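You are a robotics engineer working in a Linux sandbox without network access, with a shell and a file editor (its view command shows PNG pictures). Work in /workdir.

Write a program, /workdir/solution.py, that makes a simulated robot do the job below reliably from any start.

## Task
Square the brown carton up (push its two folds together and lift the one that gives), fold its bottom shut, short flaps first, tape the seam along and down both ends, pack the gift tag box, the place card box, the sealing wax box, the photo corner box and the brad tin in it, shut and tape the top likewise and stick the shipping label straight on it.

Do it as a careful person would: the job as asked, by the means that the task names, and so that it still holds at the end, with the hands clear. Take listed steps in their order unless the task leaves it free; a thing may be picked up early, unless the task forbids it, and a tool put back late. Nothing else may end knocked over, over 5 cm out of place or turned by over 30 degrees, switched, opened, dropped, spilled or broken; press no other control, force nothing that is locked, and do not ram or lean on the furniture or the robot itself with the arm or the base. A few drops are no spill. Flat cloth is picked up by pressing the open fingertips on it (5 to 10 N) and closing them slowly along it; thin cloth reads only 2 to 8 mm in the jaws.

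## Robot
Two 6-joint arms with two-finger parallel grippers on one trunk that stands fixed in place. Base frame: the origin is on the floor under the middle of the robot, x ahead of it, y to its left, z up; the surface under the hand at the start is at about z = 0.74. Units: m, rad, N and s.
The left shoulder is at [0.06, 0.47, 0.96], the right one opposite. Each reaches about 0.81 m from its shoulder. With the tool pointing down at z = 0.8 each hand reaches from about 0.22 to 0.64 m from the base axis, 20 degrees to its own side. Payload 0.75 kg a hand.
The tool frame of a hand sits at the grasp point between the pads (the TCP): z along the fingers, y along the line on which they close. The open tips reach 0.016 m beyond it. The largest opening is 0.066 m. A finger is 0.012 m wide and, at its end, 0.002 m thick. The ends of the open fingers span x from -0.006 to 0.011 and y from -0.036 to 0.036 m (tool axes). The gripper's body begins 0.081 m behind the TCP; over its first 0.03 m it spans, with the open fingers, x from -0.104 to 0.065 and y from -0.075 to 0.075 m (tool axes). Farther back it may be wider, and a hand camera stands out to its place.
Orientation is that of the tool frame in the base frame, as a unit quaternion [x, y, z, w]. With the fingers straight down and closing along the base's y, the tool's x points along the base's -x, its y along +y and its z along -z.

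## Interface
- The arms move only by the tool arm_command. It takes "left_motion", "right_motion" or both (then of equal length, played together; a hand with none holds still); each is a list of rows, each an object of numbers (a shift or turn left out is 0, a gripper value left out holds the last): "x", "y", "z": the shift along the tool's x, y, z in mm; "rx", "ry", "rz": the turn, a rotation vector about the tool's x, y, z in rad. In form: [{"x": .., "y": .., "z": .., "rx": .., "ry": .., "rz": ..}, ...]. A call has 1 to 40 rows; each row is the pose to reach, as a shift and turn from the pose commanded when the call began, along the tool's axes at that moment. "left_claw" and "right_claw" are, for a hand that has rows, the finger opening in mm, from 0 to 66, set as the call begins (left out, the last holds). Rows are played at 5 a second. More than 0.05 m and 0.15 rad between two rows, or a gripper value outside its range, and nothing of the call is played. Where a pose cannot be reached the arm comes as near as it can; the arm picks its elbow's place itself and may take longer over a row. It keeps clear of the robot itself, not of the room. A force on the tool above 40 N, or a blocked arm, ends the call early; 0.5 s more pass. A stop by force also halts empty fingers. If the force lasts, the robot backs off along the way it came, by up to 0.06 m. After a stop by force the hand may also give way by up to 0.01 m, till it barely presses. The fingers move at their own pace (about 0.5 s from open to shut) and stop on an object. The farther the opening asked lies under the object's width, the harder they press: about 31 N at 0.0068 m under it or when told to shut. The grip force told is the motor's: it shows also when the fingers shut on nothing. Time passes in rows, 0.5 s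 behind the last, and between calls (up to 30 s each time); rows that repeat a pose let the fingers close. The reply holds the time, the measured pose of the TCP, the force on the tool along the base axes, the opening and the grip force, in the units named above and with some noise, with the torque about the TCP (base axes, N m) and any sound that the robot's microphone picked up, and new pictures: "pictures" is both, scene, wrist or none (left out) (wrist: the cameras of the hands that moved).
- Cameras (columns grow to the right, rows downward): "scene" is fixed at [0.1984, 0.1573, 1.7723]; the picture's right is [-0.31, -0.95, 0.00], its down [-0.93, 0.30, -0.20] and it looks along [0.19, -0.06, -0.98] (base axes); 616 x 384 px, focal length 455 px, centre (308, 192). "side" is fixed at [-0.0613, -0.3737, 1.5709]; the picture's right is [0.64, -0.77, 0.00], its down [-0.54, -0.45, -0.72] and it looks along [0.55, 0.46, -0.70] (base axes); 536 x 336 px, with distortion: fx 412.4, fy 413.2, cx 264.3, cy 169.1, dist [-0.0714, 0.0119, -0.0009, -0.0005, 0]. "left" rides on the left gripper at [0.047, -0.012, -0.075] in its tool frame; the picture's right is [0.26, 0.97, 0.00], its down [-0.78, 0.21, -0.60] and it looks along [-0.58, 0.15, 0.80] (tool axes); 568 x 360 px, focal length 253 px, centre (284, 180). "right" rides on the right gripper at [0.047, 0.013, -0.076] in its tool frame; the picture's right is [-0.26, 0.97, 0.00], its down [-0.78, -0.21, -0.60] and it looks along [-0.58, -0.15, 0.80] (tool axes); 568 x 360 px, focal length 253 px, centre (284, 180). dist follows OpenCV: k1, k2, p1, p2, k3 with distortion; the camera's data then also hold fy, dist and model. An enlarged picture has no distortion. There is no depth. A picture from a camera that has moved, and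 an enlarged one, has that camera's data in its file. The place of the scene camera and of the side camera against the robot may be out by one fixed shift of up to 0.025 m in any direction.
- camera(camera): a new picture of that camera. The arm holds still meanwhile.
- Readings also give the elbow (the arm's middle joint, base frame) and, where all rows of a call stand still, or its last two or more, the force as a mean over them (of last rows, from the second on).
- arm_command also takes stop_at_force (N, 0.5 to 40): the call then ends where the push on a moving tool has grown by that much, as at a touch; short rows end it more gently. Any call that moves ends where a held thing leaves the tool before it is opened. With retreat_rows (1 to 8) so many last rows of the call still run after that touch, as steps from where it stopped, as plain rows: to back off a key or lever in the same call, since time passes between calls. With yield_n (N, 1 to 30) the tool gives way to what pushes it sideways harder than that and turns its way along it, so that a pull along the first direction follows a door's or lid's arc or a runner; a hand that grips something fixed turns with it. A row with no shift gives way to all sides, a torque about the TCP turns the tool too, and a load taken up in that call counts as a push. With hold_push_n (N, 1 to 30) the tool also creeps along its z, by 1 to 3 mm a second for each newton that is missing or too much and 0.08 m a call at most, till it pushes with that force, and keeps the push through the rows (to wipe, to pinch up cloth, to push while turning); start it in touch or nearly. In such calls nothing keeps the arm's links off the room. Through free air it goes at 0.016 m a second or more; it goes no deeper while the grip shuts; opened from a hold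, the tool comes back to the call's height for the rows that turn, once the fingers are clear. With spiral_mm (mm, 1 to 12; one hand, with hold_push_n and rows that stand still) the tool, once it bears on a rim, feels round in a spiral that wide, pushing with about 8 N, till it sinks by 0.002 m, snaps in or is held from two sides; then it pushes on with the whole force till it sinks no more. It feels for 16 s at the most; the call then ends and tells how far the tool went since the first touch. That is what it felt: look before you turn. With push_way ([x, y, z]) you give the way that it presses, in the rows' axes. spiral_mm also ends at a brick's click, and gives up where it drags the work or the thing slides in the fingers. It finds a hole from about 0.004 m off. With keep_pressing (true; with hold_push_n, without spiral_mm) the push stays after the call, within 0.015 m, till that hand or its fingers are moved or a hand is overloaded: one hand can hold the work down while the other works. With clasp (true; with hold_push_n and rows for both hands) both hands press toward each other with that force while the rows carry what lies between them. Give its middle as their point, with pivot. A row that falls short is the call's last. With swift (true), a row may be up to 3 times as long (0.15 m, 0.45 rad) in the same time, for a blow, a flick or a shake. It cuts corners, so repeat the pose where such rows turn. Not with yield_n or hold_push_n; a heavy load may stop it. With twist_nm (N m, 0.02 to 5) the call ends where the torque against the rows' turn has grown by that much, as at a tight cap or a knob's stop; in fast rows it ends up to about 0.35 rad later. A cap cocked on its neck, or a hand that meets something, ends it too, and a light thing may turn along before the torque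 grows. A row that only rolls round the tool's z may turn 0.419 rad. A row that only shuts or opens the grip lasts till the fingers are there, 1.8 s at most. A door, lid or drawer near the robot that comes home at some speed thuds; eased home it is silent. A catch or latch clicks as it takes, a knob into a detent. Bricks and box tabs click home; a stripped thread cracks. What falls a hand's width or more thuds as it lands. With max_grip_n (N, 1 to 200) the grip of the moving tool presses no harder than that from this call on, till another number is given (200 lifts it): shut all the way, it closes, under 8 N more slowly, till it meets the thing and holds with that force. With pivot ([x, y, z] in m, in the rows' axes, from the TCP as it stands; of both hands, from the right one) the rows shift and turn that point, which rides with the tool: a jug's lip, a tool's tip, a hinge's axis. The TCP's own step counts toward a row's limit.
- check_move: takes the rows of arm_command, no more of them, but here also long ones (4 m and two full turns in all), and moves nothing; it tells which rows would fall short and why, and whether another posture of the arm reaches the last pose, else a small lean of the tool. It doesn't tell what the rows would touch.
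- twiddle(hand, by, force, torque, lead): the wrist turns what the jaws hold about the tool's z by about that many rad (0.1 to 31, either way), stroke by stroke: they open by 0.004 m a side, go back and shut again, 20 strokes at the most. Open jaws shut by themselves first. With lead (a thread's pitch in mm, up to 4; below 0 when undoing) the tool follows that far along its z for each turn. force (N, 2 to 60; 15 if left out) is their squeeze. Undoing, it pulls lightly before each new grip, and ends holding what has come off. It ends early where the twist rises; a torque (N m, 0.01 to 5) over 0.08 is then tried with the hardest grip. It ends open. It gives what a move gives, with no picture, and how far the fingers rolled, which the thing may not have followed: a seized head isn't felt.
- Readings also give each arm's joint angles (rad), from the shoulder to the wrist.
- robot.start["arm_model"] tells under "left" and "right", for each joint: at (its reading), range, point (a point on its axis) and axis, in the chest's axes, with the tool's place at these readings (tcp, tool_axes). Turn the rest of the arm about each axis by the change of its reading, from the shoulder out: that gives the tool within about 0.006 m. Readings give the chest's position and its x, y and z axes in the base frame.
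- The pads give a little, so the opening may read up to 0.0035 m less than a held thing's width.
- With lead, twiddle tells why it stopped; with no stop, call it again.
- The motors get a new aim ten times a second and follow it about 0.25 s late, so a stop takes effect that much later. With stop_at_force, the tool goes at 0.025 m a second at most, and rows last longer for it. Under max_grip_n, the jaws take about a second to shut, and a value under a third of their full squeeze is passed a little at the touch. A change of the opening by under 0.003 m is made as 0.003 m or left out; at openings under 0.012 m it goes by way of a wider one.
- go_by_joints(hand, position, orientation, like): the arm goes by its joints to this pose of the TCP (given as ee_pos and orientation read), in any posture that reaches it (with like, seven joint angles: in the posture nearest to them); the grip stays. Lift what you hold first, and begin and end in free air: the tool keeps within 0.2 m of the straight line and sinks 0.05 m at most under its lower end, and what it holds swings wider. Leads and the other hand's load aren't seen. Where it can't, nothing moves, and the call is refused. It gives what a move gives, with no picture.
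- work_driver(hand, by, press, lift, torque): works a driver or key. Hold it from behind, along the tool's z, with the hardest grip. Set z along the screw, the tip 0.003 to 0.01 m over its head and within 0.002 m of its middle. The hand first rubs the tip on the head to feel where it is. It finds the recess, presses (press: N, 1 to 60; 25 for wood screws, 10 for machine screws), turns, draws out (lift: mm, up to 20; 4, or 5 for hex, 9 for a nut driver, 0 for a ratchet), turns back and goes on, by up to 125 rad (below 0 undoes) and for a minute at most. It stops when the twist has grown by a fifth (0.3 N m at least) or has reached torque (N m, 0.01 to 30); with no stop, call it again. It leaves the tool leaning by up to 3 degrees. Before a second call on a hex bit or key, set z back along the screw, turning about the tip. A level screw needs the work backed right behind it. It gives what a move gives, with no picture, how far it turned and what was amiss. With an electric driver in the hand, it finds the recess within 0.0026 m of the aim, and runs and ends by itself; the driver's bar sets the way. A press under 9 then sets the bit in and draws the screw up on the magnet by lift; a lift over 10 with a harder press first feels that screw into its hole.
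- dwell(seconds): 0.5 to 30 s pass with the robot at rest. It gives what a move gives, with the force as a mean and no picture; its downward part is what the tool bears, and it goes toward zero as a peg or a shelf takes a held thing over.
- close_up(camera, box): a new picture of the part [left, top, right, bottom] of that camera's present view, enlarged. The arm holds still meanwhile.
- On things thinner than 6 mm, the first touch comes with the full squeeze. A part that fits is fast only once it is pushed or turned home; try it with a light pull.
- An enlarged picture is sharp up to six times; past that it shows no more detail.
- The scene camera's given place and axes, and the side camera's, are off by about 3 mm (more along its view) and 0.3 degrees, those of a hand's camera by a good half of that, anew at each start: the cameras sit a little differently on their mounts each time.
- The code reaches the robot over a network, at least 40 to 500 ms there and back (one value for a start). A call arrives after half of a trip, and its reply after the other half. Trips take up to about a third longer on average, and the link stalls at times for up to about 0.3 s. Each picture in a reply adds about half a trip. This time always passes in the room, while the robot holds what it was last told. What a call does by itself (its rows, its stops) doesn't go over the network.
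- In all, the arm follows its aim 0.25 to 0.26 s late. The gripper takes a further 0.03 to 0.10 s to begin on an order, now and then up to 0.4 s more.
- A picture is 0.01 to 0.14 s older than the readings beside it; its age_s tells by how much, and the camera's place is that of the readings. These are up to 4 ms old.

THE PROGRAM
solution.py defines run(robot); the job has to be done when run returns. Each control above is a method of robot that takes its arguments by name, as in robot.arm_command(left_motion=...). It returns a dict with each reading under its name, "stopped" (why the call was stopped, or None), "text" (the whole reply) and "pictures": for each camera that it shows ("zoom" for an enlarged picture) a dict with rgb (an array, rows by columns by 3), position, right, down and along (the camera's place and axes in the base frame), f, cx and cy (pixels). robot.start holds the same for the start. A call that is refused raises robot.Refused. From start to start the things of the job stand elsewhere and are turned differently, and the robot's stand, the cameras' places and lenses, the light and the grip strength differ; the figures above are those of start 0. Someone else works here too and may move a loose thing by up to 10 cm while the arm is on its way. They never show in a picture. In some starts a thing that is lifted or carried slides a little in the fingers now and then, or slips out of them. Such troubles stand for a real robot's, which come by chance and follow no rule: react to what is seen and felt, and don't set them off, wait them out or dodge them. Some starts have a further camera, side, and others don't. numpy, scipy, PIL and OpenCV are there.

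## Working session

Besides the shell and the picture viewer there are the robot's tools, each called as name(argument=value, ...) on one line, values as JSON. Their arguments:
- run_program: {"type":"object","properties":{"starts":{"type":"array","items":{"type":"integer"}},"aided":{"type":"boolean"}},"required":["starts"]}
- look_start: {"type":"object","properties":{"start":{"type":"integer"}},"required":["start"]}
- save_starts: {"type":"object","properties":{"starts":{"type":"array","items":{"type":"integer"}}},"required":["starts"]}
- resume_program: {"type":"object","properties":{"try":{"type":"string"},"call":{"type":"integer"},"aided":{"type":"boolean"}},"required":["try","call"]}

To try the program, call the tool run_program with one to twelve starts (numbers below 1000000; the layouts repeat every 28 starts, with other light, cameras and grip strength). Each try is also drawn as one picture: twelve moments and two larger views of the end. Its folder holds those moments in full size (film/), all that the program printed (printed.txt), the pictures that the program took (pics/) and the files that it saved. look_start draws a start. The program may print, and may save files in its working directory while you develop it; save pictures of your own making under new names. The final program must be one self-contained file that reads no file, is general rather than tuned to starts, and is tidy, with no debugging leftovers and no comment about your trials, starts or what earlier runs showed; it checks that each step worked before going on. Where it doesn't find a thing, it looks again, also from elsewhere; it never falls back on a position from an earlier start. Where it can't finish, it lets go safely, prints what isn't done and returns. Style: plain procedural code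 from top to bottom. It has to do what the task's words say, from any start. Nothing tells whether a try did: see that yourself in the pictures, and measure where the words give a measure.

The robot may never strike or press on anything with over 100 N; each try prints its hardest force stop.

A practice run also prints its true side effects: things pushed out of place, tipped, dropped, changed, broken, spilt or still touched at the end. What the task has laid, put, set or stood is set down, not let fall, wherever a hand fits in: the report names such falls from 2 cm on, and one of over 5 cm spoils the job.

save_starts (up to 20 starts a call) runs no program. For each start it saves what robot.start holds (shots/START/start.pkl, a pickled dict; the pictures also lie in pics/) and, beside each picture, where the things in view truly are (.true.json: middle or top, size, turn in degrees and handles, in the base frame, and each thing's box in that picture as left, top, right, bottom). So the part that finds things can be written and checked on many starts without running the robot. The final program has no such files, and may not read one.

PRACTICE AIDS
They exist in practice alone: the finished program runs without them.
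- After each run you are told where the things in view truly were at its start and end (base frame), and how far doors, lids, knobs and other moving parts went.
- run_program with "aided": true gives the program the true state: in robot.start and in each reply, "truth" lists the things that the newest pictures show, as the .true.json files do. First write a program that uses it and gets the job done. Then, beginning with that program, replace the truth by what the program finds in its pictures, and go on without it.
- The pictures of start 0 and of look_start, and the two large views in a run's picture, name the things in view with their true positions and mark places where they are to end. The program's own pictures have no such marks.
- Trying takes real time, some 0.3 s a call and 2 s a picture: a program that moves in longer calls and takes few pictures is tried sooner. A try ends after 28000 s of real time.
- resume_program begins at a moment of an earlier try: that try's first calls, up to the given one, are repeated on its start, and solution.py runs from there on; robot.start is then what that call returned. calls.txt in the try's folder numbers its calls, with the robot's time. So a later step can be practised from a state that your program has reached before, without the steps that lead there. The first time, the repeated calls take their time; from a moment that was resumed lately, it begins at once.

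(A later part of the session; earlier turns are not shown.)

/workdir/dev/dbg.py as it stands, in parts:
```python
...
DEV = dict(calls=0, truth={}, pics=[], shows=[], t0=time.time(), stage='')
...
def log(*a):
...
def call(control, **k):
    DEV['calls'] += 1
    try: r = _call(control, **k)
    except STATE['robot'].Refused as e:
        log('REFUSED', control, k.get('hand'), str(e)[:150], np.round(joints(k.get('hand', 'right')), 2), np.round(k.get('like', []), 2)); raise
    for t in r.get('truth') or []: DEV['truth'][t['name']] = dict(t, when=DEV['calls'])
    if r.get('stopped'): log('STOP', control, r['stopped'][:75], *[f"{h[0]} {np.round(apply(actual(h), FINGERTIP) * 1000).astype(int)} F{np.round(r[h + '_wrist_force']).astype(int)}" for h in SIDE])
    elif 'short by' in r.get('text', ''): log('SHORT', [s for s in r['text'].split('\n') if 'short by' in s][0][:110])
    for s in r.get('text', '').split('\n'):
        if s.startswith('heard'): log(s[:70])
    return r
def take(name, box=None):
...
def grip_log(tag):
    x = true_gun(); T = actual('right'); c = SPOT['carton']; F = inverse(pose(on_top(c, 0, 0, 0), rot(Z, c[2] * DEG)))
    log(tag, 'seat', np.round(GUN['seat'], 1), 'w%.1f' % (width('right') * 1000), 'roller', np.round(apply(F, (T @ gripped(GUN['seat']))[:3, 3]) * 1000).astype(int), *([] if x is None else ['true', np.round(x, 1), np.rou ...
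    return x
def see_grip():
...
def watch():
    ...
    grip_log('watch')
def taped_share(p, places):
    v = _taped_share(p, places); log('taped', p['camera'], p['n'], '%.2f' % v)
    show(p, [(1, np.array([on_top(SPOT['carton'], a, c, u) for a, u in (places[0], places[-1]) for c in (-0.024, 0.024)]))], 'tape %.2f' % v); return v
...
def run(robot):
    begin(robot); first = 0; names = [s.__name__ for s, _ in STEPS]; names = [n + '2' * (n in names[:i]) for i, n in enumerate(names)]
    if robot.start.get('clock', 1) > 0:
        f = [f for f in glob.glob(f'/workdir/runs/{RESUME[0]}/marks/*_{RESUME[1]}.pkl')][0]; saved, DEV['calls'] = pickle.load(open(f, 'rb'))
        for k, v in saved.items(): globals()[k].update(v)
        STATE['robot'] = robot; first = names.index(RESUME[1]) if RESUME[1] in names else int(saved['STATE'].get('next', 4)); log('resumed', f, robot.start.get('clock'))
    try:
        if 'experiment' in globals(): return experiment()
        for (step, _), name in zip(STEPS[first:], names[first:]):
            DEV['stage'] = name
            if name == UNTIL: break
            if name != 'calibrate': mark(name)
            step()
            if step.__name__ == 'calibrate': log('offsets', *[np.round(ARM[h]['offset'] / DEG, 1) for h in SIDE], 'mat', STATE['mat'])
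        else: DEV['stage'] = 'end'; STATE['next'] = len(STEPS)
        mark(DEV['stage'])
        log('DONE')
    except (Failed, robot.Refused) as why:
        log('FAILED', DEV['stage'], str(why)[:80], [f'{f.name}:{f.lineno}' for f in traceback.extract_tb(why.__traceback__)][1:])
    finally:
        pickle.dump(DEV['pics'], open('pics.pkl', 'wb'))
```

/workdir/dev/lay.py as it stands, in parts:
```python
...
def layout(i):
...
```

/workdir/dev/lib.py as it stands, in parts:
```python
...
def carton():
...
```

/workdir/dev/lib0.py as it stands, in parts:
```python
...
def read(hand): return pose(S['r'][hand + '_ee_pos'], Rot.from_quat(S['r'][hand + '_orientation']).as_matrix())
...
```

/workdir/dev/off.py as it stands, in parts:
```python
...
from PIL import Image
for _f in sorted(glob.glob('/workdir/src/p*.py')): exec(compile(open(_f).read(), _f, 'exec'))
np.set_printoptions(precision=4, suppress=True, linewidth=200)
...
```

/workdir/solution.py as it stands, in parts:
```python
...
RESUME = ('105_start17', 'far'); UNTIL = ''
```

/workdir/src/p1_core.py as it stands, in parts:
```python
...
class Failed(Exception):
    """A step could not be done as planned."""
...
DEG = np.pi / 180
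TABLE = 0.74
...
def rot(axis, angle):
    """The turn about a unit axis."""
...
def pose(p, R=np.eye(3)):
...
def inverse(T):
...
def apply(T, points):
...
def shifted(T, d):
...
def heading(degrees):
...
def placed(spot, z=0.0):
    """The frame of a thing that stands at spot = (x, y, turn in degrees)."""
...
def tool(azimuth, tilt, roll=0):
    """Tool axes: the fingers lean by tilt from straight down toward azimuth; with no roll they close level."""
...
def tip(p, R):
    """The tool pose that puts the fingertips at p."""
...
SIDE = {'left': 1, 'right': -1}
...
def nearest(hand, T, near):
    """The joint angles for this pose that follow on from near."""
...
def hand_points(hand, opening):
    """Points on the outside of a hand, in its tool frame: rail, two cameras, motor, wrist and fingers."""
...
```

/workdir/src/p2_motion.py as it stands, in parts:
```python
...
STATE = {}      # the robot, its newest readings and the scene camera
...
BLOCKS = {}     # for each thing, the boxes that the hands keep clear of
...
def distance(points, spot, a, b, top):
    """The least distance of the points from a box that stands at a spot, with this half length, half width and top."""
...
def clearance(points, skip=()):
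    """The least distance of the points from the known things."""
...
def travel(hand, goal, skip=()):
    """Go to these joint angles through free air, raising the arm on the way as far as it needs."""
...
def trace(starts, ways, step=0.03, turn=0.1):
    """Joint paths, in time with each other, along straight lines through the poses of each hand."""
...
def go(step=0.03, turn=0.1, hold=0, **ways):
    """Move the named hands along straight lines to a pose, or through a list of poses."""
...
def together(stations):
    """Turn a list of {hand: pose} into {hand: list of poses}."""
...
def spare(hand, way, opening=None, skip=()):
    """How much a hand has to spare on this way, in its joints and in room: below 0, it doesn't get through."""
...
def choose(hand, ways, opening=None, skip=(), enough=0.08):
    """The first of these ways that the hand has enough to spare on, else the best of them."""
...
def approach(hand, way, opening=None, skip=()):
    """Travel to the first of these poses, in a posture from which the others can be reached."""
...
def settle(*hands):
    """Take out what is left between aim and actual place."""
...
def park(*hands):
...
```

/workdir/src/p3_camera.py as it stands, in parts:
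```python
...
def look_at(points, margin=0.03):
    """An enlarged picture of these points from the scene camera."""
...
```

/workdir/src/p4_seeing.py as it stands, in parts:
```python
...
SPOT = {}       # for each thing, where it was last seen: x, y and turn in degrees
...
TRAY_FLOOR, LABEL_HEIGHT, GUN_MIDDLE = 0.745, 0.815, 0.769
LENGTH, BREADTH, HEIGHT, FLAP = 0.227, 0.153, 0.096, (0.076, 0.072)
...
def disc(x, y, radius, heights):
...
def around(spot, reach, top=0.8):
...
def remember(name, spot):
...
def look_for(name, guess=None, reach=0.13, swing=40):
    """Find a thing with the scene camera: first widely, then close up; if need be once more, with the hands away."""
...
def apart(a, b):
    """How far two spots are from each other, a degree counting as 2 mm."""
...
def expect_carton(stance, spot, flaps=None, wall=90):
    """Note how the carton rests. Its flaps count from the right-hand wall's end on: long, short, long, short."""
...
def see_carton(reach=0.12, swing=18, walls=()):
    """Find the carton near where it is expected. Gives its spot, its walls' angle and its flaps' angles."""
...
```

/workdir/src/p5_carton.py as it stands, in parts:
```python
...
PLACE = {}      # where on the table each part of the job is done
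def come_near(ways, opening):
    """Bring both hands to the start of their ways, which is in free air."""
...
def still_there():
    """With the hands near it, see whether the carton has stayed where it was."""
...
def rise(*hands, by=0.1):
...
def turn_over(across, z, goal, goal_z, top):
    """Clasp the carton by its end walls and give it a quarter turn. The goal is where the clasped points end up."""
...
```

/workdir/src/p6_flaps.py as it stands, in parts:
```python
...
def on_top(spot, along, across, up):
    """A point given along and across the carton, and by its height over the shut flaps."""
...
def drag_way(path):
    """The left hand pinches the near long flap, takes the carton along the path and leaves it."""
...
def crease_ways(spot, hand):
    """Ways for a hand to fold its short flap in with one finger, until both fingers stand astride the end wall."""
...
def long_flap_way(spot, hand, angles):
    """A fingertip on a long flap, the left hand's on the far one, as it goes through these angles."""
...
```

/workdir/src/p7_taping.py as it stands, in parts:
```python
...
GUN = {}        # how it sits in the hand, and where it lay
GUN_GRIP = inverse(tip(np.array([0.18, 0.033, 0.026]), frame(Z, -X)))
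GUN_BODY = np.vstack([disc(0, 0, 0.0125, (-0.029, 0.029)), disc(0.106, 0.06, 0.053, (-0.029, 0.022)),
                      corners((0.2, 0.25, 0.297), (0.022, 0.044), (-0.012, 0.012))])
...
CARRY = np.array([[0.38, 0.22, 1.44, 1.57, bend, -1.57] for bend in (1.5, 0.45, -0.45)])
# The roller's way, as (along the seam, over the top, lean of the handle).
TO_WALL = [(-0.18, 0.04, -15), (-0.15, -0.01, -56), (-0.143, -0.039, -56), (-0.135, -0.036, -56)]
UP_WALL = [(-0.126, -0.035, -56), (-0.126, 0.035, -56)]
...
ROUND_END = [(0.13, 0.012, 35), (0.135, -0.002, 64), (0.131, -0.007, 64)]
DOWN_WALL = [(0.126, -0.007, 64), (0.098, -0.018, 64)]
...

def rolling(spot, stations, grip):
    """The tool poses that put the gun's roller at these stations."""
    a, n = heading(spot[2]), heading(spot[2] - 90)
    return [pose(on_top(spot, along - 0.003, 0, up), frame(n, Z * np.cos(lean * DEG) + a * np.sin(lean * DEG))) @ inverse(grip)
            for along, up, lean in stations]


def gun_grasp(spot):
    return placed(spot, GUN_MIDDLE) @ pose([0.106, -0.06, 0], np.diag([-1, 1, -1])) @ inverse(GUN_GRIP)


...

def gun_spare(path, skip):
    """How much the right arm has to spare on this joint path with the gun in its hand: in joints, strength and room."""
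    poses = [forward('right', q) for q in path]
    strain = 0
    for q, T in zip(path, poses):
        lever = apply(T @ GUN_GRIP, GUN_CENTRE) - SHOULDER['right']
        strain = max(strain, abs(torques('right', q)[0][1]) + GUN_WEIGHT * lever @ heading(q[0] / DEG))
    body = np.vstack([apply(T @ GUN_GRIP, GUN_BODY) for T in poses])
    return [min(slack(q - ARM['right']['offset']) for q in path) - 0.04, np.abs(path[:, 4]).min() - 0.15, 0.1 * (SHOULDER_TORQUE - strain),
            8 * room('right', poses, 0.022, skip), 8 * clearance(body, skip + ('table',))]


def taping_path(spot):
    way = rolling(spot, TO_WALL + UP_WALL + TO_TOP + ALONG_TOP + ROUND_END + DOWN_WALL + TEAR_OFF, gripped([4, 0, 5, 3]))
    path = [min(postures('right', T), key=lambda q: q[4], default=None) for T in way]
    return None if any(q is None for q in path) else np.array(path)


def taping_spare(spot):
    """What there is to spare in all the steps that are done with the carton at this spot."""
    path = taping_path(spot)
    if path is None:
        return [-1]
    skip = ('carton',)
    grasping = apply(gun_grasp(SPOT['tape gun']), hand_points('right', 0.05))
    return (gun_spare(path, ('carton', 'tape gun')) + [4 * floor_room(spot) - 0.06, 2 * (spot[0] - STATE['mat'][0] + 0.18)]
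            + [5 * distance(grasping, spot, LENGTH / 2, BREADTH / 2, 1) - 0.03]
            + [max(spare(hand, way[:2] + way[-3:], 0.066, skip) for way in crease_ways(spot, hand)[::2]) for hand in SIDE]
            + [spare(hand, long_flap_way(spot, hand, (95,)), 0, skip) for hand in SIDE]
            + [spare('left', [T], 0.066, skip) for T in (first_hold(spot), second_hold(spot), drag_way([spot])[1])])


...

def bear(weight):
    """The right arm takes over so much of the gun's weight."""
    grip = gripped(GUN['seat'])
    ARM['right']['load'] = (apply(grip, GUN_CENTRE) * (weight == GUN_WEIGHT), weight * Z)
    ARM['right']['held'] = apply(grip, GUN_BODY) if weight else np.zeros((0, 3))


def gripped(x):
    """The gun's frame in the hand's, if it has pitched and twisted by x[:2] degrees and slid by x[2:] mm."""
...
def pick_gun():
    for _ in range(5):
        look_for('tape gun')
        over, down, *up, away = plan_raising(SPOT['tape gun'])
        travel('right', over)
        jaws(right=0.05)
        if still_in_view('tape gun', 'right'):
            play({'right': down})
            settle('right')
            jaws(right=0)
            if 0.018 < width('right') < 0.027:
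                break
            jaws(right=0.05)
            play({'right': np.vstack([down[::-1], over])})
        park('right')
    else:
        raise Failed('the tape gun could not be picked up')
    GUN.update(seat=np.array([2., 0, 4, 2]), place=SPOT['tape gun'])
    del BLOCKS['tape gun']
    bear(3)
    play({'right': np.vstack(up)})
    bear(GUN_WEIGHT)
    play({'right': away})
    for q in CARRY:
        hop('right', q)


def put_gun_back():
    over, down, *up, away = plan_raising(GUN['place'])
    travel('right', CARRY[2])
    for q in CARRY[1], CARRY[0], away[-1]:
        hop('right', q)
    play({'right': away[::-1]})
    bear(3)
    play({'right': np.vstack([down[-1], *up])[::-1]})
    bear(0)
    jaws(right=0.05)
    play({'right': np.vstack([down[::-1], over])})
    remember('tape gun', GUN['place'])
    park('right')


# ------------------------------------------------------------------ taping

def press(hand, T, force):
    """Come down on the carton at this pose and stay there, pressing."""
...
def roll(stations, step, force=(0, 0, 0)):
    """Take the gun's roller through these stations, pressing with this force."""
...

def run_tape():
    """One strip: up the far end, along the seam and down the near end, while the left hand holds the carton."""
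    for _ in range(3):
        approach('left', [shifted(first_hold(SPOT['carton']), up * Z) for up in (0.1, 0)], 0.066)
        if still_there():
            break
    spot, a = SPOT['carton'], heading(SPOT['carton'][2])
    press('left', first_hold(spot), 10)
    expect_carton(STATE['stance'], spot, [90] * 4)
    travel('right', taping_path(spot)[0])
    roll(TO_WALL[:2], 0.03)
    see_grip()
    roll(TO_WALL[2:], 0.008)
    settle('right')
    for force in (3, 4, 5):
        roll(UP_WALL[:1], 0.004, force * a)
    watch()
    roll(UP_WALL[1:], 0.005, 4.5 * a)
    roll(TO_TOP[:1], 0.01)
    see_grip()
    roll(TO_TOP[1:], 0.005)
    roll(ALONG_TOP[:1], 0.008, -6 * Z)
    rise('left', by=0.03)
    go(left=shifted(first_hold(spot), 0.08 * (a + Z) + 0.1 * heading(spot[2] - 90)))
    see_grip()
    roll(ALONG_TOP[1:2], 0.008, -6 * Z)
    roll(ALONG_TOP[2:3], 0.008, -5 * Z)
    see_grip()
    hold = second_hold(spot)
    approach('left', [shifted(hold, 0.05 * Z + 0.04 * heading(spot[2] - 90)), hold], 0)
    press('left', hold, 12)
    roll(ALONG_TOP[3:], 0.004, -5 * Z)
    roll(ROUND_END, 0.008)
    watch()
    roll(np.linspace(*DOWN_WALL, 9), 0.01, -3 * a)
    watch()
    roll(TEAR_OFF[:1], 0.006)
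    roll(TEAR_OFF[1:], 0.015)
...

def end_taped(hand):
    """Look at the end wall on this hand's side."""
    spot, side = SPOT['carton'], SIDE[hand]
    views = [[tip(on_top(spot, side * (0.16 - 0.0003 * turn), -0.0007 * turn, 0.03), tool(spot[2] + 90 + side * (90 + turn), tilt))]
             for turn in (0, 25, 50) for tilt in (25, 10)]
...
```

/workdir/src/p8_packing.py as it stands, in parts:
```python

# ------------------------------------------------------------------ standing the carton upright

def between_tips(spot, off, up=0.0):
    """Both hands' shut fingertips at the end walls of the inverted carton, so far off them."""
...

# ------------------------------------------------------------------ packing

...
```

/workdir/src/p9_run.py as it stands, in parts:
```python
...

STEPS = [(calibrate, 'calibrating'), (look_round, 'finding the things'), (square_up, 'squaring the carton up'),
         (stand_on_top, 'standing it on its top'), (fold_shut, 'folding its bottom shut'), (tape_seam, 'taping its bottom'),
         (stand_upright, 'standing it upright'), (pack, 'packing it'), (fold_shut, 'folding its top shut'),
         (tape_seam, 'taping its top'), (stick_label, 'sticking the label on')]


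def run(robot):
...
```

View /workdir/tmp/a.png

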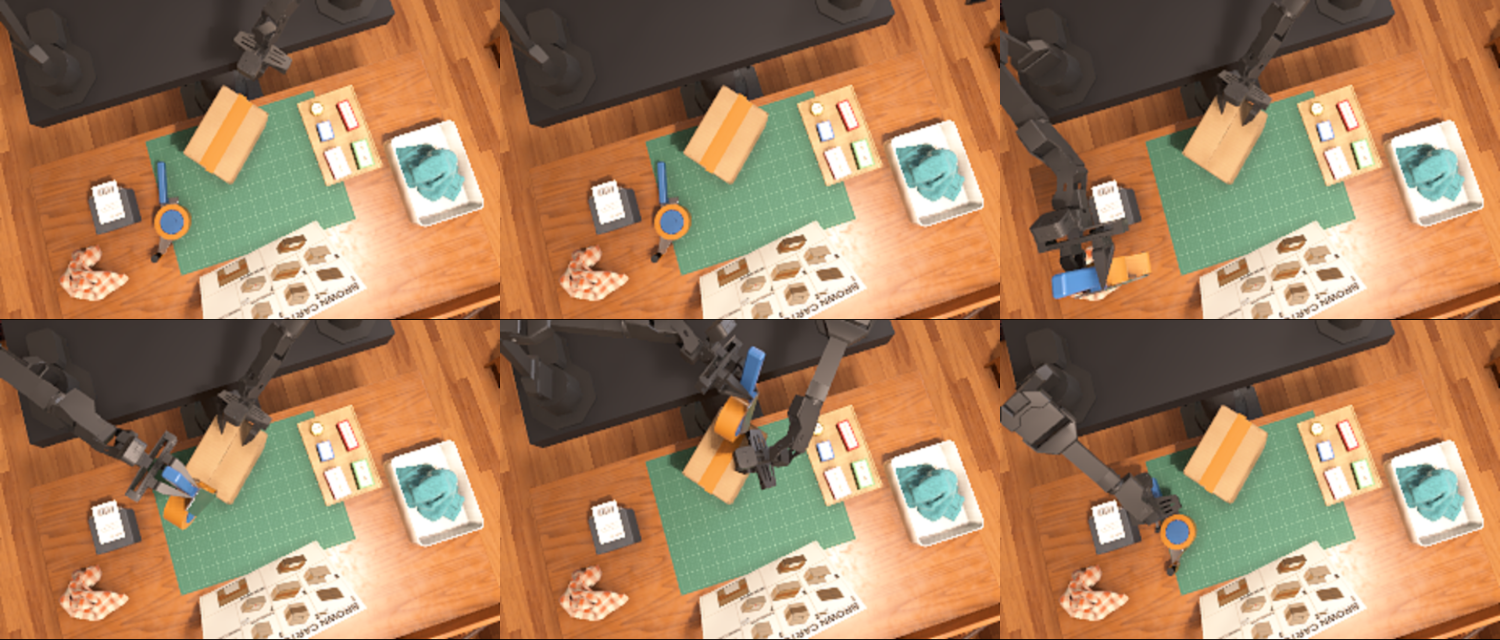

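```bash
cd /workdir; rm tmp/extra.py
python3 - <<'E'
def sub(f,a,b):
    s=open(f).read(); assert a in s,(f,a); open(f,'w').write(s.replace(a,b,1))
def cut(f,a,b,new):
    s=open(f).read(); i=s.index(a); j=s.index(b,i) if b else len(s); open(f,'w').write(s[:i]+new+s[j:])
f='src/p7_taping.py'
cut(f,"TO_WALL = ","\n\ndef rolling","""TO_WALL = [(-0.18, 0.04, -15), (-0.15, -0.01, -60), (-0.143, -0.037, -60), (-0.135, -0.035, -60)]
UP_WALL = [(-0.126, -0.034, -60), (-0.126, -0.015, -63), (-0.126, 0.035, -63)]
TO_TOP = [(-0.11, 0.035, 5), (-0.11, 0.0125, 5)]
ALONG_TOP = [(-0.04, 0.0125, 5), (0.04, 0.0125, 5)]
TEAR_OFF = [(0.03, 0.06, 0), (0, 0.125, 0), (-0.06, 0.125, 0)]
""")
cut(f,"def gun_grasp","def gun_spare",'''def lying_gun(spot):
    return placed(spot, GUN_MIDDLE) @ pose([0.106, -0.06, 0], np.diag([-1, 1, -1]))


def holding(spot):
    """The left hand's open fingers keep both long flaps down, at the end that the strip runs toward."""
    return tip(on_top(spot, 0.09, 0, 0.002), tool(spot[2] + 180, 52))


''')
sub(f,"TO_TOP + ALONG_TOP + ROUND_END + DOWN_WALL + TEAR_OFF,","TO_TOP + ALONG_TOP + TEAR_OFF,")
cut(f,"    grasping = apply(gun_grasp","def bear(",'''    grasping = apply(lying_gun(SPOT['tape gun']) @ inverse(GUN_GRIP), hand_points('right', 0.05))
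    swinging = together([between_tips(spot, line, LENGTH / 2 + 0.02) for line in (140, 90, 40)])
    return (gun_spare(path, ('carton', 'tape gun')) + [2 * (spot[0] - STATE['mat'][0] + 0.17), 0.3 - 0.02 * abs(spot[2] - 133)]
            + [4 * clearance(disc(*spot[:2], 0.137, (0.745,)), ('table', 'carton')) - 0.02]
            + [5 * distance(grasping, spot, LENGTH / 2, BREADTH / 2, 1) - 0.03]
            + [max(spare(hand, way[:2] + way[-3:], 0.066, skip) for way in crease_ways(spot, hand)[::2]) for hand in SIDE]
            + [spare(hand, long_flap_way(spot, hand, (95,)), 0, skip) for hand in SIDE]
            + [spare(hand, swinging[hand], 0, skip) for hand in SIDE]
            + [spare('left', [T], 0.066, skip) for T in (holding(spot), drag_way([spot])[1])])


def plan_taping():
    """Choose where the carton is shut and taped."""
    starts = [(x, y, turn) for x in (0.36, 0.39, 0.42) for y in (-0.07, -0.03, 0.01, 0.05) for turn in (128, 138)]
    PLACE['taping'] = best_plan(taping_spare, starts, [0.02, 0.02, 6])


def raising(spot, askew, pull, sideways, turn):
    """The gun is stood up on its front end, which is drawn along the table only while the gun is fairly flat."""
    lying, grasp, foot = lying_gun(spot), inverse(GUN_GRIP)[:3, 3], 0.029 * Z

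    def axes(t):
        return rot(Z, (askew + turn * t * t) * DEG) @ rot(heading(spot[2] + 90 - sideways), 78 * t * DEG) @ lying[:3, :3]

    first, last = (apply(lying, grasp) - pull * t * heading(spot[2]) + axes(t) @ (foot - grasp) for t in (0, 1))
    way = []
    for t in np.linspace(0, 1, 16):
        p = first + (last - first) * min(1, 1.8 * t) - axes(t) @ foot
        way.append(pose(np.r_[p[:2], TABLE - 0.001 - (GUN_BODY @ axes(t)[2]).min()], axes(t)))
    return [shifted(way[0], 0.08 * Z)] + way + [shifted(way[-1], 0.07 * Z)]


def plan_raising(spot, grip):
    """The right arm's joint path from over the lying gun to where the gun hangs from the hand."""
    def path_of(x, step=1.0):
        way = [T @ inverse(grip) for T in raising(spot, *x)]
        start = nearest('right', way[0], np.array([0.4, 0.4, 1.8, 0, 1, -2.7]))
        return [start] + [trace({'right': nearest('right', a, start)}, {'right': [b]}, step, 1)['right'] for a, b in zip(way, way[1:])]

    def margins(x):
        try:
            path = np.vstack(path_of(x))
        except Failed:
            return [-1]
        path = np.vstack([path, np.linspace(path[-1], CARRY[0], 6)])
        return gun_spare(path, ('tape gun',)) + [0.2 - 0.006 * abs(x[0]), 0.4 - 2 * x[1]]

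    starts = [(askew, pull, 20, turn) for askew in (0, -12) for pull in (-0.02, 0.02, 0.06) for turn in (-20, -40, -60)]
    return path_of(best_plan(margins, starts, [5, 0.02, 12, 12]), 0.015)


''')
sub(f,"plan_raising(SPOT['tape gun'])","plan_raising(SPOT['tape gun'], GUN_GRIP)")
sub(f,"""    GUN.update(seat=np.array([2., 0, 4, 2]), place=SPOT['tape gun'])
""","""    if 'place' not in GUN or apart(SPOT['tape gun'], GUN['left at']) > 0.02:
        GUN['place'] = SPOT['tape gun']
    GUN['seat'] = np.array([0., 0, 4, 2])
""")
sub(f,"plan_raising(GUN['place'])","plan_raising(GUN['place'], gripped(GUN['seat']))")
sub(f,"""    remember('tape gun', GUN['place'])
    park('right')
""","""    remember('tape gun', GUN['place'])
    park('right')
    look_for('tape gun')
    GUN['left at'] = SPOT['tape gun']
""")
cut(f,"def run_tape","def taped_share",'''def run_tape():
    """One strip, up the right-hand end wall and along most of the seam, while the left hand holds the carton."""
    for _ in range(3):
        approach('left', [shifted(holding(SPOT['carton']), up * Z) for up in (0.1, 0)], 0.066)
        if still_there():
            break
    spot, a = SPOT['carton'], heading(SPOT['carton'][2])
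    press('left', holding(spot), 12)
    expect_carton(STATE['stance'], spot, [90] * 4)
    travel('right', taping_path(spot)[0])
    roll(TO_WALL[:2], 0.03)
    see_grip()
    roll(TO_WALL[2:], 0.008)
    settle('right')
    for force in (3, 4, 5):
        roll(UP_WALL[:1], 0.004, force * a)
    watch()
    roll(UP_WALL[1:], 0.005, 4.5 * a)
    roll(TO_TOP[:1], 0.01)
    see_grip()
    roll(TO_TOP[1:], 0.005)
    roll(ALONG_TOP, 0.008, -6 * Z)
    roll(TEAR_OFF, 0.01)
    see_grip()
    travel('right', CARRY[2])
    rise('left', by=0.06)
    park('left')


''')
cut(f,"def end_taped",None,'''def strip_holds():
    """Look at the strip: on the seam with the scene camera, on the end wall with the right hand's."""
    spot = see_carton()
    seam = taped_share(look_at(around(spot, 0.13, 0.91), 0), [(along, 0) for along in np.arange(-0.105, 0.02, 0.01)])
    views = [[tip(on_top(spot, 0.0003 * turn - 0.16, -0.0007 * turn, 0.03), tool(spot[2] - turn, tilt))]
             for turn in (0, 25, 50) for tilt in (25, 10)]
    approach('right', choose('right', views, 0.066), 0.066)
    wall = taped_share(take('right'), [(-LENGTH / 2, up) for up in np.arange(-0.032, -0.007, 0.004)])
    park('right')
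    return seam > 0.9 and wall > 0.8


def lay_strip():
    for _ in range(3):
        pick_gun()
        run_tape()
        put_gun_back()
        if strip_holds():
            return
    raise Failed('the tape does not hold')


def turn_round():
    swing_to(PLACE['taping'] - [0, 0, 180])
    expect_carton(STATE['stance'], SPOT['carton'][:3] + [0, 0, 180])
''')
f='src/p8_packing.py'
cut(f,"\n\n# ------------------------------------------------------------------ standing the carton upright","# ------------------------------------------------------------------ packing","\n\n")
open('src/p5_carton.py','a').write('''

def between_tips(spot, line, reach, up=0.0):
    """Both hands' shut fingertips on a line through the shut carton's middle, so far from it."""
    return {hand: tip(on_top(spot, 0, 0, up - 0.022) + side * reach * heading(line), tool(0.4 * (line - 90) - 90 * side, 48))
            for hand, side in SIDE.items()}


def best_stroke(goal):
    """How much nearer to the goal one stroke brings the carton, the line of the fingertips, its turn, and their reach."""
    spot, strokes = SPOT['carton'][:3], []
    for quarter, reach in ((0, LENGTH / 2), (90, BREADTH / 2)):
        line = (spot[2] + quarter) % 180
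        turn = np.clip(line + goal[2] - spot[2], 36, 144) - line
        along = heading(line + turn)
        end = spot + along * (along @ (goal - spot)) + turn * Z
        strokes.append(((apart(spot, goal) - apart(end, goal)) * (abs(line - 90) < 60), line, turn, reach))
    return max(strokes)


def swing_to(goal):
    """Take the shut carton between two fingertips and turn it, stroke by stroke, until it stands at the goal."""
    for _ in range(8):
        spot = SPOT['carton'][:3]
        gain, line, turn, reach = best_stroke(goal)
        if gain < 0.009:
            return
        end = np.r_[goal[:2], spot[2] + turn]
        stations = [between_tips(spot, line, reach + off, up) for off, up in ((0.03, 0.1), (0.02, 0), (-0.008, 0))]
        stations += [between_tips(spot + t * (end - spot), line + t * turn, reach - 0.008) for t in np.linspace(0.05, 1, 20)]
        stations += [between_tips(end, line + turn, reach + off, up) for off, up in ((0.025, 0), (0.04, 0.1))]
        come_near(together(stations), 0)
        if not still_there():
            continue
        go(**stations[1])
        go(0.006, **stations[2])
        go(0.01, **together(stations[3:-1]))
        go(**stations[-1])
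        expect_carton(STATE['stance'], end)
        see_carton()
    raise Failed('the carton could not be turned round')


def stand_upright():
    goal = PLACE['middle']
    swing_to(goal)
    turn_over(-0.03, 0.864, goal + [0.02, 0, 0], 0.8465, 0.915)
    STATE['taped'] = True
    expect_carton('lying', goal + [0.02, 0, 0], np.zeros(4))
    see_carton()
    turn_over(-0.033, 0.851, goal + [0.0325, 0, 0], 0.824, 0.9)
    expect_carton('upright', goal)
    see_carton()
''')
cut('src/p9_run.py',"STEPS = ","\n\ndef run",'''STEPS = [(calibrate, 'calibrating'), (look_round, 'finding the things'), (square_up, 'squaring the carton up'),
         (stand_on_top, 'standing it on its top'), (fold_shut, 'folding its bottom shut'), (lay_strip, 'taping its bottom from one end'),
         (turn_round, 'turning it round'), (lay_strip, 'taping its bottom from the other end'), (stand_upright, 'standing it upright'),
         (pack, 'packing it'), (fold_shut, 'folding its top shut'), (lay_strip, 'taping its top from one end'),
         (turn_round, 'turning it round'), (lay_strip, 'taping its top from the other end'), (stick_label, 'sticking the label on')]
''')
f='dev/dbg.py'
sub(f,"names = [n + '2' * (n in names[:i]) for i, n in enumerate(names)]","names = [n + (str(names[:i].count(n) + 1) if n in names[:i] else '') for i, n in enumerate(names)]")
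sub(f,"else int(saved['STATE'].get('next', 4))","else 5 if RESUME[1] == 'tape_seam' else int(saved['STATE'].get('next', 4))")
sub(f,"log(tag, 'seat',","log(tag, 'F%.0f' % STATE['readings']['right_grip_force'], 'seat',")
E
cat > tmp/p3.py <<'E'
exec(open('/workdir/dev/lay.py').read())
import multiprocessing as mp
_bp=best_plan
def best_plan(m,s,st):
    x=_bp(m,s,st); OUT.append((np.round(x,3),(np.array(m(x))*100).round().astype(int))); return x
def one(i):
    global OUT
    layout(i); OUT=[]
    for stance in ('inverted','upright'):
        STATE['stance']=stance; BLOCKS.pop('carton',0); plan_taping(); expect_carton(stance,PLACE['taping'],[45,90,45,90])
        if stance=='inverted': plan_raising(SPOT['tape gun'],GUN_GRIP)
    return f"{i} "+' | '.join(f'{np.round(a,2)} {b.min()}@{b.argmin()} {np.sort(b)[1]}@{np.argsort(b)[1]}' for a,b in OUT)
with mp.Pool(2) as p: print('\n'.join(p.map(one,range(28))))
E
time python3 tmp/p3.py
```

```text
0 [  0.37   0.01 130.45] 2@14 3@1 | [  0.09  -0.07  14.37 -46.23] 14@3 14@4 | [  0.35   0.   138.11] 8@3 9@1
1 [  0.37   0.   130.42] 2@14 3@1 | [  1.13  -0.11   7.73 -57.46] 12@3 15@0 | [  0.38  -0.04 135.97] 12@1 16@5
2 [  0.37   0.01 130.44] 2@14 3@1 | [ -6.4    0.05   7.88 -24.95] 14@3 16@5 | [  0.36   0.01 140.64] 10@1 10@3
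3 [  0.37   0.01 130.45] 2@14 3@1 | [ -0.03  -0.06   9.25 -46.2 ] 12@3 14@4 | [  0.36   0.   140.57] 10@1 10@3
4 [  0.37   0.01 130.43] 2@14 3@1 | [ -0.47   0.06  -6.16 -70.75] 14@3 20@5 | [  0.36   0.   140.64] 10@1 11@5
5 [  0.37   0.01 130.42] 2@14 3@1 | [ -0.     0.06  16.05 -33.22] 13@3 20@5 | [  0.4   -0.03 135.67] 10@1 10@3
6 [  0.37   0.01 130.44] 3@1 3@14 | [ -7.64  -0.01  -5.93 -80.92] 14@3 15@5 | [  0.41  -0.03 134.91] 10@1 10@5
7 [  0.37   0.   130.42] 2@14 3@1 | [  0.    -0.13  14.03 -60.13] 12@3 20@5 | [  0.36  -0.04 137.74] 12@1 17@13
8 [  0.37   0.01 130.65] 2@14 3@1 | [  2.23  -0.05  25.8  -50.49] 10@4 12@3 | [  0.39   0.04 136.48] 5@1 6@5
9 [  0.37   0.01 130.44] 3@1 3@14 | [ -1.02  -0.02  23.15 -36.52] 13@3 19@5 | [  0.41  -0.03 135.22] 10@1 11@5
10 [  0.4    0.03 131.66] -2@5 -1@15 | [  0.     0.03  -6.84 -69.59] 14@3 20@5 | [  0.43   0.01 136.09] 4@5 6@1
11 [  0.37   0.01 130.43] 2@14 3@1 | [  3.58  -0.08  15.79 -39.73] 14@3 16@4 | [  0.36  -0.05 137.19] 10@3 13@1
12 [  0.37   0.01 130.42] 2@14 3@1 | [ -1.62  -0.02  19.87 -32.65] 13@3 19@5 | [  0.39  -0.04 135.57] 12@1 15@13
13 [  0.37   0.01 130.44] 3@1 3@14 | [ -0.02   0.05 -22.85 -80.27] 14@3 20@5 | [  0.4   -0.01 136.49] 9@1 10@3
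14 [  0.38   0.02 130.93] 1@14 3@1 | [ -6.85   0.06  -4.94 -34.08] 13@3 13@4 | [  0.36   0.02 141.9 ] 8@1 10@3
15 [  0.37   0.01 130.43] 2@14 3@1 | [  0.01   0.06  15.7  -26.26] 12@3 20@4 | [  0.36  -0.01 137.51] 10@1 10@3
16 [  0.37   0.01 130.53] 2@14 3@1 | [ -8.38   0.07  14.52 -22.03] 12@3 14@4 | [  0.36   0.02 141.3 ] 9@1 10@3
17 [  0.37   0.01 130.44] 3@1 3@14 | [ -8.86  -0.03   7.68 -81.98] 14@3 15@5 | [  0.41  -0.03 134.87] 9@3 10@1
18 [  0.37   0.01 130.42] 2@14 3@1 | [  2.33   0.04  11.72 -42.08] 13@3 19@5 | [  0.37  -0.01 138.96] 10@3 11@1
19 [  0.39   0.   130.03] -3@5 -1@1 | [ -0.01   0.05 -19.91 -84.64] 14@3 20@5 | [  0.42  -0.01 131.93] 2@5 6@4
20 [  0.37   0.01 130.43] 3@1 3@14 | [ -0.01   0.02  -5.66 -78.51] 14@3 20@5 | [  0.41  -0.03 134.9 ] 10@1 10@3
21 [  0.37   0.01 130.49] 2@14 3@1 | [  5.61  -0.01  27.8  -79.73] 11@4 14@3 | [  0.38   0.03 140.28] 6@5 7@1
22 [  0.37   0.01 130.42] 2@14 3@1 | [  0.01   0.04   7.5  -42.97] 14@3 20@5 | [  0.37  -0.01 139.07] 10@3 11@1
23 [  0.37   0.01 130.42] 2@14 3@1 | [ -0.     0.08  11.12 -38.09] 14@3 20@5 | [  0.38  -0.02 137.97] 11@1 14@3
24 [  0.37   0.01 130.44] 3@1 3@14 | [ -3.07   0.08  -5.22 -66.64] 14@3 18@5 | [  0.4   -0.01 136.84] 9@1 9@5
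25 [  0.38   0.04 121.79] -5@7 -2@14 | [-12.83  -0.01  14.16 -57.34] -18@4 9@0 | [  0.35   0.12 127.32] -5@7 -2@5
26 [  0.37   0.02 130.88] 1@14 3@1 | [ -1.93   0.07  -2.58 -44.94] 11@4 13@3 | [  0.36   0.02 141.51] 9@1 9@3
27 [  0.37   0.01 130.44] 3@1 3@14 | [  0.     0.06 -16.75 -75.43] 14@3 20@5 | [  0.4   -0.04 134.64] 10@5 11@1
real	3m54.365s
user	6m48.161s
sys	0m0.343s
```

```bash
cd /workdir; sed -i 's/tool(0.4 \* (line - 90) - 90 \* side, 48))/tool(0.5 * (line - 90) - 90 * side, 40))/' src/p5_carton.py; ./mk 100_start17 tape_seam; cat > lg <<'E'
#!/bin/bash
# ./lg run [from-pattern] : compact log
cd /workdir; sed -n "/${2:-.}/,\$p" runs/$1*/log.txt | grep -v "heard: rip\|m0\.[89][0-9]$\|m1.00$" | cut -c1-${3:-170}
E
chmod +x lg
```

```text
 273 MARK tape_seam call 169 real 104
```

resume_program(try="100_start17", call=169, aided=true)

```text
start 17: the program ran to its end; ended at 384 s after 68 calls; force stops 0; side effects: none; picture: runs/107_start17/film.png
truly, at the start (base frame, m): gift tag box middle [0.566, 0.382, 0.759], turned -91.0 degrees; brown carton inside top [0.451, 0.074, 0.818], turned -121.0 degrees; place card box middle [0.569, 0.292, 0.76], turned -85.0 degrees; sealing wax box middle [0.431, 0.377, 0.757], turned -85.0 degrees; photo corner box middle [0.459, 0.288, 0.758], turned -91.0 degrees; brad tin middle [0.379, 0.285, 0.756], turned -88.0 degrees; shipping label middle [0.474, -0.436, 0.815], turned -90.0 degrees; brown carton back bottom flap middle [0.336, -0.032, 0.751], turned to 0.0 degrees (shut 90.0, open 0.0); brown carton back wall middle [0.41, -0.077, 0.751], turned to 178.0 degrees (shut 90.0, open 0.0); brown carton back top flap middle [0.484, -0.121, 0.751], turned to 0.0 degrees (shut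 90.0, open 0.0); brown carton front bottom flap middle [0.413, 0.096, 0.742], turned to 0.0 degrees (shut 90.0, open 0.0); brown carton left bottom flap middle [0.434, 0.124, 0.748], turned to 0.0 degrees (shut 90.0, open 0.0); brown carton left wall middle [0.505, 0.082, 0.748], turned to 2.0 degrees (shut 90.0, open 0.0); brown carton front top flap middle [0.561, 0.007, 0.742], turned to 0.0 degrees (shut 90.0, open 0.0); blue tape gun middle [0.52, -0.252, 0.769], turned 15.0 degrees; order tray middle [0.482, 0.334, 0.745], turned -88.0 degrees
truly, at the end (base frame, m): brown carton middle [0.342, -0.08, 0.864], turned -47.0 degrees; gift tag box middle [0.566, 0.382, 0.759], turned -91.0 degrees; brown carton inside top [0.398, -0.028, 0.906], turned -47.0 degrees; place card box middle [0.569, 0.292, 0.76], turned -85.0 degrees; sealing wax box middle [0.431, 0.377, 0.757], turned -85.0 degrees; photo corner box middle [0.459, 0.288, 0.758], turned -91.0 degrees; brad tin middle [0.379, 0.285, 0.756], turned -88.0 degrees; shipping label middle [0.474, -0.436, 0.815], turned -90.0 degrees; label feeder middle [0.5, -0.436, 0.777], turned -90.0 degrees
truly, parts that move: brown carton back bottom flap turns from 90 (shut) to 0 (open) degrees: 0 at the start, 0 to 90.5 on the way, 90.5 at the end; brown carton back wall turns from 90 (shut) to 0 (open) degrees: 178 at the start, 92.6 to 178 on the way, 92.6 at the end; brown carton back top flap turns from 90 (shut) to 0 (open) degrees: 0 at the start, 0 to 1.5 on the way, 1.1 at the end; brown carton front bottom flap turns from 90 (shut) to 0 (open) degrees: 0 at the start, 0 to 90.4 on the way, 90.4 at the end; brown carton left bottom flap turns from 90 (shut) to 0 (open) degrees: 0 at the start, 0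 to 94.5 on the way, 94.5 at the end; brown carton left wall turns from 90 (shut) to 0 (open) degrees: 2 at the start, 2 to 87.4 on the way, 87.4 at the end; brown carton front top flap turns from 90 (shut) to 0 (open) degrees: 0 at the start, 0 to 1.2 on the way, 1.2 at the end; brown carton right wall turns from 90 (shut) to 0 (open) degrees: 87.4 at the start, 87.4 to 87.4 on the way, 87.4 at the end
FAILED turn_round the left hand cannot reach [0.3  0.08 1.  ] ['turn_round:1738', 'swing_to:1336', 'come_near:1112', 'approach:484']
```

```bash
cd /workdir; ./lg 107; grep "tape gun scene" runs/107*/log.txt | awk 'NR%2==0'
```

```text
 273 resumed /workdir/runs/100_start17/marks/00272.7_tape_seam.pkl 272.8
 273 MARK lay_strip call 169 real 0
 306 carton 3 inverted [398 -31] 132.9 [87 56 99 50 87] m0.84 d [1 0] {'rb': 94, 'fb': 45, 'bb': 45, 'lb': 94, 'lw': 87}
 318 grip 4 F20 seat [0.  0.  1.9 1. ] w22.0 roller [-157   -1   -3] true [ 0.3 -0.1  1.9  3.6] [-157   -4   -3]
 324 watch F20 seat [0.  0.  1.9 1. ] w22.0 roller [-123    1  -36] true [ 0.1 -0.2  3.3  2.8] [-122   -1  -38]
 332 grip 7 F20 seat [ 1.4 -0.   0.9  2. ] w22.0 roller [-112   -8   37] true [0.8 0.4 2.  3.4] [-111   -7   36]
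 344 heard: snap
 344 grip 9 F20 seat [ 1.3 -0.  -0.2  2.6] w22.0 roller [-63   1 124] true [0.8 0.  0.9 2.9] [-63   2 123]
 344 REFUSED go_by_joints right it found no way there; nothing moved [ 0.73 -0.    1.7  -0.2  -0.09  0.25] [ 0.38  0.2   0.    1.41  1.56 -0.45 -1.54]
 377 carton 13 inverted [398 -32] 133.4 [86 90 86 89 90] m0.87 d [ 1 -1] 
 377 taped scene 14 1.00
 381 taped right 15 1.00
 384 MARK turn_round call 237 real 64
 384 FAILED turn_round the left hand cannot reach [0.3  0.08 1.  ] ['turn_round:1738', 'swing_to:1336', 'come_near:1112', 'approach:484']
 273 tape gun scene 1 [ 552 -233] 15.8 m0.97
 377 tape gun scene 12 [ 559 -243] 7.2 m0.97
```

```bash
cd /workdir; cat > dev/ed.py <<'E'
import os; os.chdir('/workdir')
def sub(f,a,b):
    s=open(f).read(); assert a in s,(f,a); open(f,'w').write(s.replace(a,b,1))
def cut(f,a,b,new):
    s=open(f).read(); i=s.index(a); j=s.index(b,i) if b else len(s); open(f,'w').write(s[:i]+new+s[j:])
P1,P2,P3,P4,P5,P6,P7,P8,P9=sorted(__import__('glob').glob('src/p*.py')); DBG='dev/dbg.py'
E
python3 - <<'E'
exec(open('/workdir/dev/ed.py').read())
cut(P5,"def between_tips","def best_stroke",'''def swinging_ways(hand, spot, end, line, reach, count=2):
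    """Ways for shut fingertips to meet a wall at its middle, take it round from one spot to the other, and leave it."""
    side = SIDE[hand]
    stations = [(0, 0.02, 0.05), (0, 0.02, 0), *[(t, -0.008, 0) for t in np.linspace(0, 1, count)], (1, 0.02, 0), (1, 0.02, 0.05)]

    def fingers(t, off, up, tilt, follow):
        now = line + t * (end[2] - spot[2])
        p = on_top(spot + t * (end - spot), 0, 0, up - 0.022) + side * (reach + off) * heading(now)
        return tip(p, tool(follow * (now - 90) - 90 * side, tilt))

    return [[fingers(*station, tilt, follow) for station in stations] for follow in (0.5, 0.3) for tilt in (45, 38, 55)]


''')
cut(P5,"        stations = [between_tips(spot, line","        expect_carton(STATE['stance'], end)",'''        ways = {hand: choose(hand, swinging_ways(hand, spot, end, line, reach, 19), 0, ('carton',)) for hand in SIDE}
        come_near(ways, 0)
        if not still_there():
            continue
        go(**{hand: way[1] for hand, way in ways.items()})
        go(0.006, **{hand: way[2] for hand, way in ways.items()})
        go(0.012, **{hand: way[3:] for hand, way in ways.items()})
''')
sub(P7,"    swinging = together([between_tips(spot, line, LENGTH / 2 + 0.02) for line in (140, 90, 40)])\n","")
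sub(P7,"[spare(hand, swinging[hand], 0, skip) for hand in SIDE]","[max(spare(hand, way[1:], 0, skip) for way in swinging_ways(hand, spot, spot - 95 * Z, spot[2], LENGTH / 2)[1:3])\n               for hand in SIDE]")
sub(P7,"TEAR_OFF = [(0.03, 0.06, 0), (0, 0.125, 0), (-0.06, 0.125, 0)]","TEAR_OFF = [(0.03, 0.055, 0), (-0.065, 0.06, 0)]")
E
./mk 107_start17 turn_round
```

```text
 384 MARK turn_round call 237 real 64
```

resume_program(try="107_start17", call=237, aided=true)

```text
refused: call: 1 to 236 in that try
```

```bash
cd /workdir; ./lg 108; grep "tape gun scene" runs/108*/log.txt | awk 'NR%2==0'
```

```text
sed: can't read runs/108*/log.txt: No such file or directory
grep: runs/108*/log.txt: No such file or directory
```

```bash
cd /workdir; python3 - <<'E'
exec(open('/workdir/dev/ed.py').read())
sub(DBG,"        log('REFUSED',","        DEV['calls'] -= 1; log('REFUSED',")
sub(DBG,"        for k, v in saved.items(): globals()[k].update(v)\n","        DEV['calls'] -= RESUME[0] == '107_start17'\n        for k, v in saved.items(): globals()[k].update(v)\n")
E
./mk 107_start17 turn_round
```

```text
 384 MARK turn_round call 237 real 64
```

resume_program(try="107_start17", call=236, aided=true)

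```text
start 17: the program ran to its end; ended at 853 s after 291 calls; force stops 1, the hardest at 40 N; side effects: order carton back top is still touched; order carton front top is still touched; picture: runs/108_start17/film.png
truly, at the start (base frame, m): gift tag box middle [0.566, 0.382, 0.759], turned -91.0 degrees; brown carton inside top [0.451, 0.074, 0.818], turned -121.0 degrees; place card box middle [0.569, 0.292, 0.76], turned -85.0 degrees; sealing wax box middle [0.431, 0.377, 0.757], turned -85.0 degrees; photo corner box middle [0.459, 0.288, 0.758], turned -91.0 degrees; brad tin middle [0.379, 0.285, 0.756], turned -88.0 degrees; shipping label middle [0.474, -0.436, 0.815], turned -90.0 degrees; brown carton back bottom flap middle [0.336, -0.032, 0.751], turned to 0.0 degrees (shut 90.0, open 0.0); brown carton back wall middle [0.41, -0.077, 0.751], turned to 178.0 degrees (shut 90.0, open 0.0); brown carton back top flap middle [0.484, -0.121, 0.751], turned to 0.0 degrees (shut 90.0, open 0.0); brown carton front bottom flap middle [0.413, 0.096, 0.742], turned to 0.0 degrees (shut 90.0, open 0.0); brown carton left bottom flap middle [0.434, 0.124, 0.748], turned to 0.0 degrees (shut 90.0, open 0.0); brown carton left wall middle [0.505, 0.082, 0.748], turned to 2.0 degrees (shut 90.0, open 0.0); brown carton front top flap middle [0.561, 0.007, 0.742], turned to 0.0 degrees (shut 90.0, open 0.0); blue tape gun middle [0.52, -0.252, 0.769], turned 15.0 degrees; order tray middle [0.482, 0.334, 0.745], turned -88.0 degrees
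truly, at the end (base frame, m): brown carton middle [0.379, -0.009, 0.79], turned 125.0 degrees; gift tag box middle [0.438, 0.062, 0.76], turned -55.0 degrees; place card box middle [0.47, 0.015, 0.762], turned -57.0 degrees; sealing wax box middle [0.447, 0.039, 0.787], turned -53.0 degrees; photo corner box middle [0.425, 0.025, 0.811], turned -53.0 degrees; brad tin middle [0.47, 0.058, 0.809], turned -52.0 degrees; shipping label middle [0.474, -0.436, 0.815], turned -90.0 degrees; brown carton front top flap middle [0.383, -0.006, 0.876], turned to 7.3 degrees (shut 90.0, open 0.0); brown carton back top flap middle [0.485, 0.069, 0.869], turned to 35.2 degrees (shut 90.0, open 0.0); brown carton right top flap middle [0.4, 0.098, 0.832], turned to 93.4 degrees (shut 90.0, open 0.0); brown carton left top flap middle [0.482, -0.025, 0.839], turned to 83.0 degrees (shut 90.0, open 0.0); brown carton back wall middle [0.503, 0.082, 0.79], turned to 91.7 degrees (shut 90.0, open 0.0); brown carton front bottom flap middle [0.41, 0.013, 0.742], turned to 90.1 degrees (shut 90.0, open 0.0); brown carton back bottom flap middle [0.471, 0.06, 0.742], turned to 90.0 degrees (shut 90.0, open 0.0); brown carton right wall middle [0.377, 0.129, 0.79], turned to 88.3 degrees (shut 90.0, open 0.0); brown carton left wall middle [0.504, -0.055, 0.79], turned to 88.3 degrees (shut 90.0, open 0.0)
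truly, parts that move: brown carton back bottom flap turns from 90 (shut) to 0 (open) degrees: 0 at the start, 0 to 90.5 on the way, 90 at the end; brown carton back wall turns from 90 (shut) to 0 (open) degrees: 178 at the start, 91.7 to 178 on the way, 91.7 at the end; brown carton back top flap turns from 90 (shut) to 0 (open) degrees: 0 at the start, -1.2 to 37.8 on the way, 35.2 at the end; brown carton front bottom flap turns from 90 (shut) to 0 (open) degrees: 0 at the start, 0 to 90.4 on the way, 90.1 at the end; brown carton left bottom flap turns from 90 (shut) to 0 (open) degrees: 0 at the start, 0 to 94.5 on the way, 89.8 at the end; brown carton left wall turns from 90 (shut) to 0 (open) degrees: 2 at the start, 2 to 88.3 on the way, 88.3 at the end; brown carton front top flap turns from 90 (shut) to 0 (open) degrees: 0 at the start, -0.3 to 8.2 on the way, 7.3 at the end; brown carton right wall turns from 90 (shut) to 0 (open) degrees: 87.4 at the start, 87.4 to 88.3 on the way, 88.3 at the end
FAILED fold_shut2 stopped in row 17 (right hand): the force on the tool passed its limit at 40 N ( ['fold_shut:1454', 'fold_long_flaps:1439', 'go:433', 'play:1982', 'play:391', 'carry_on:404']
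```

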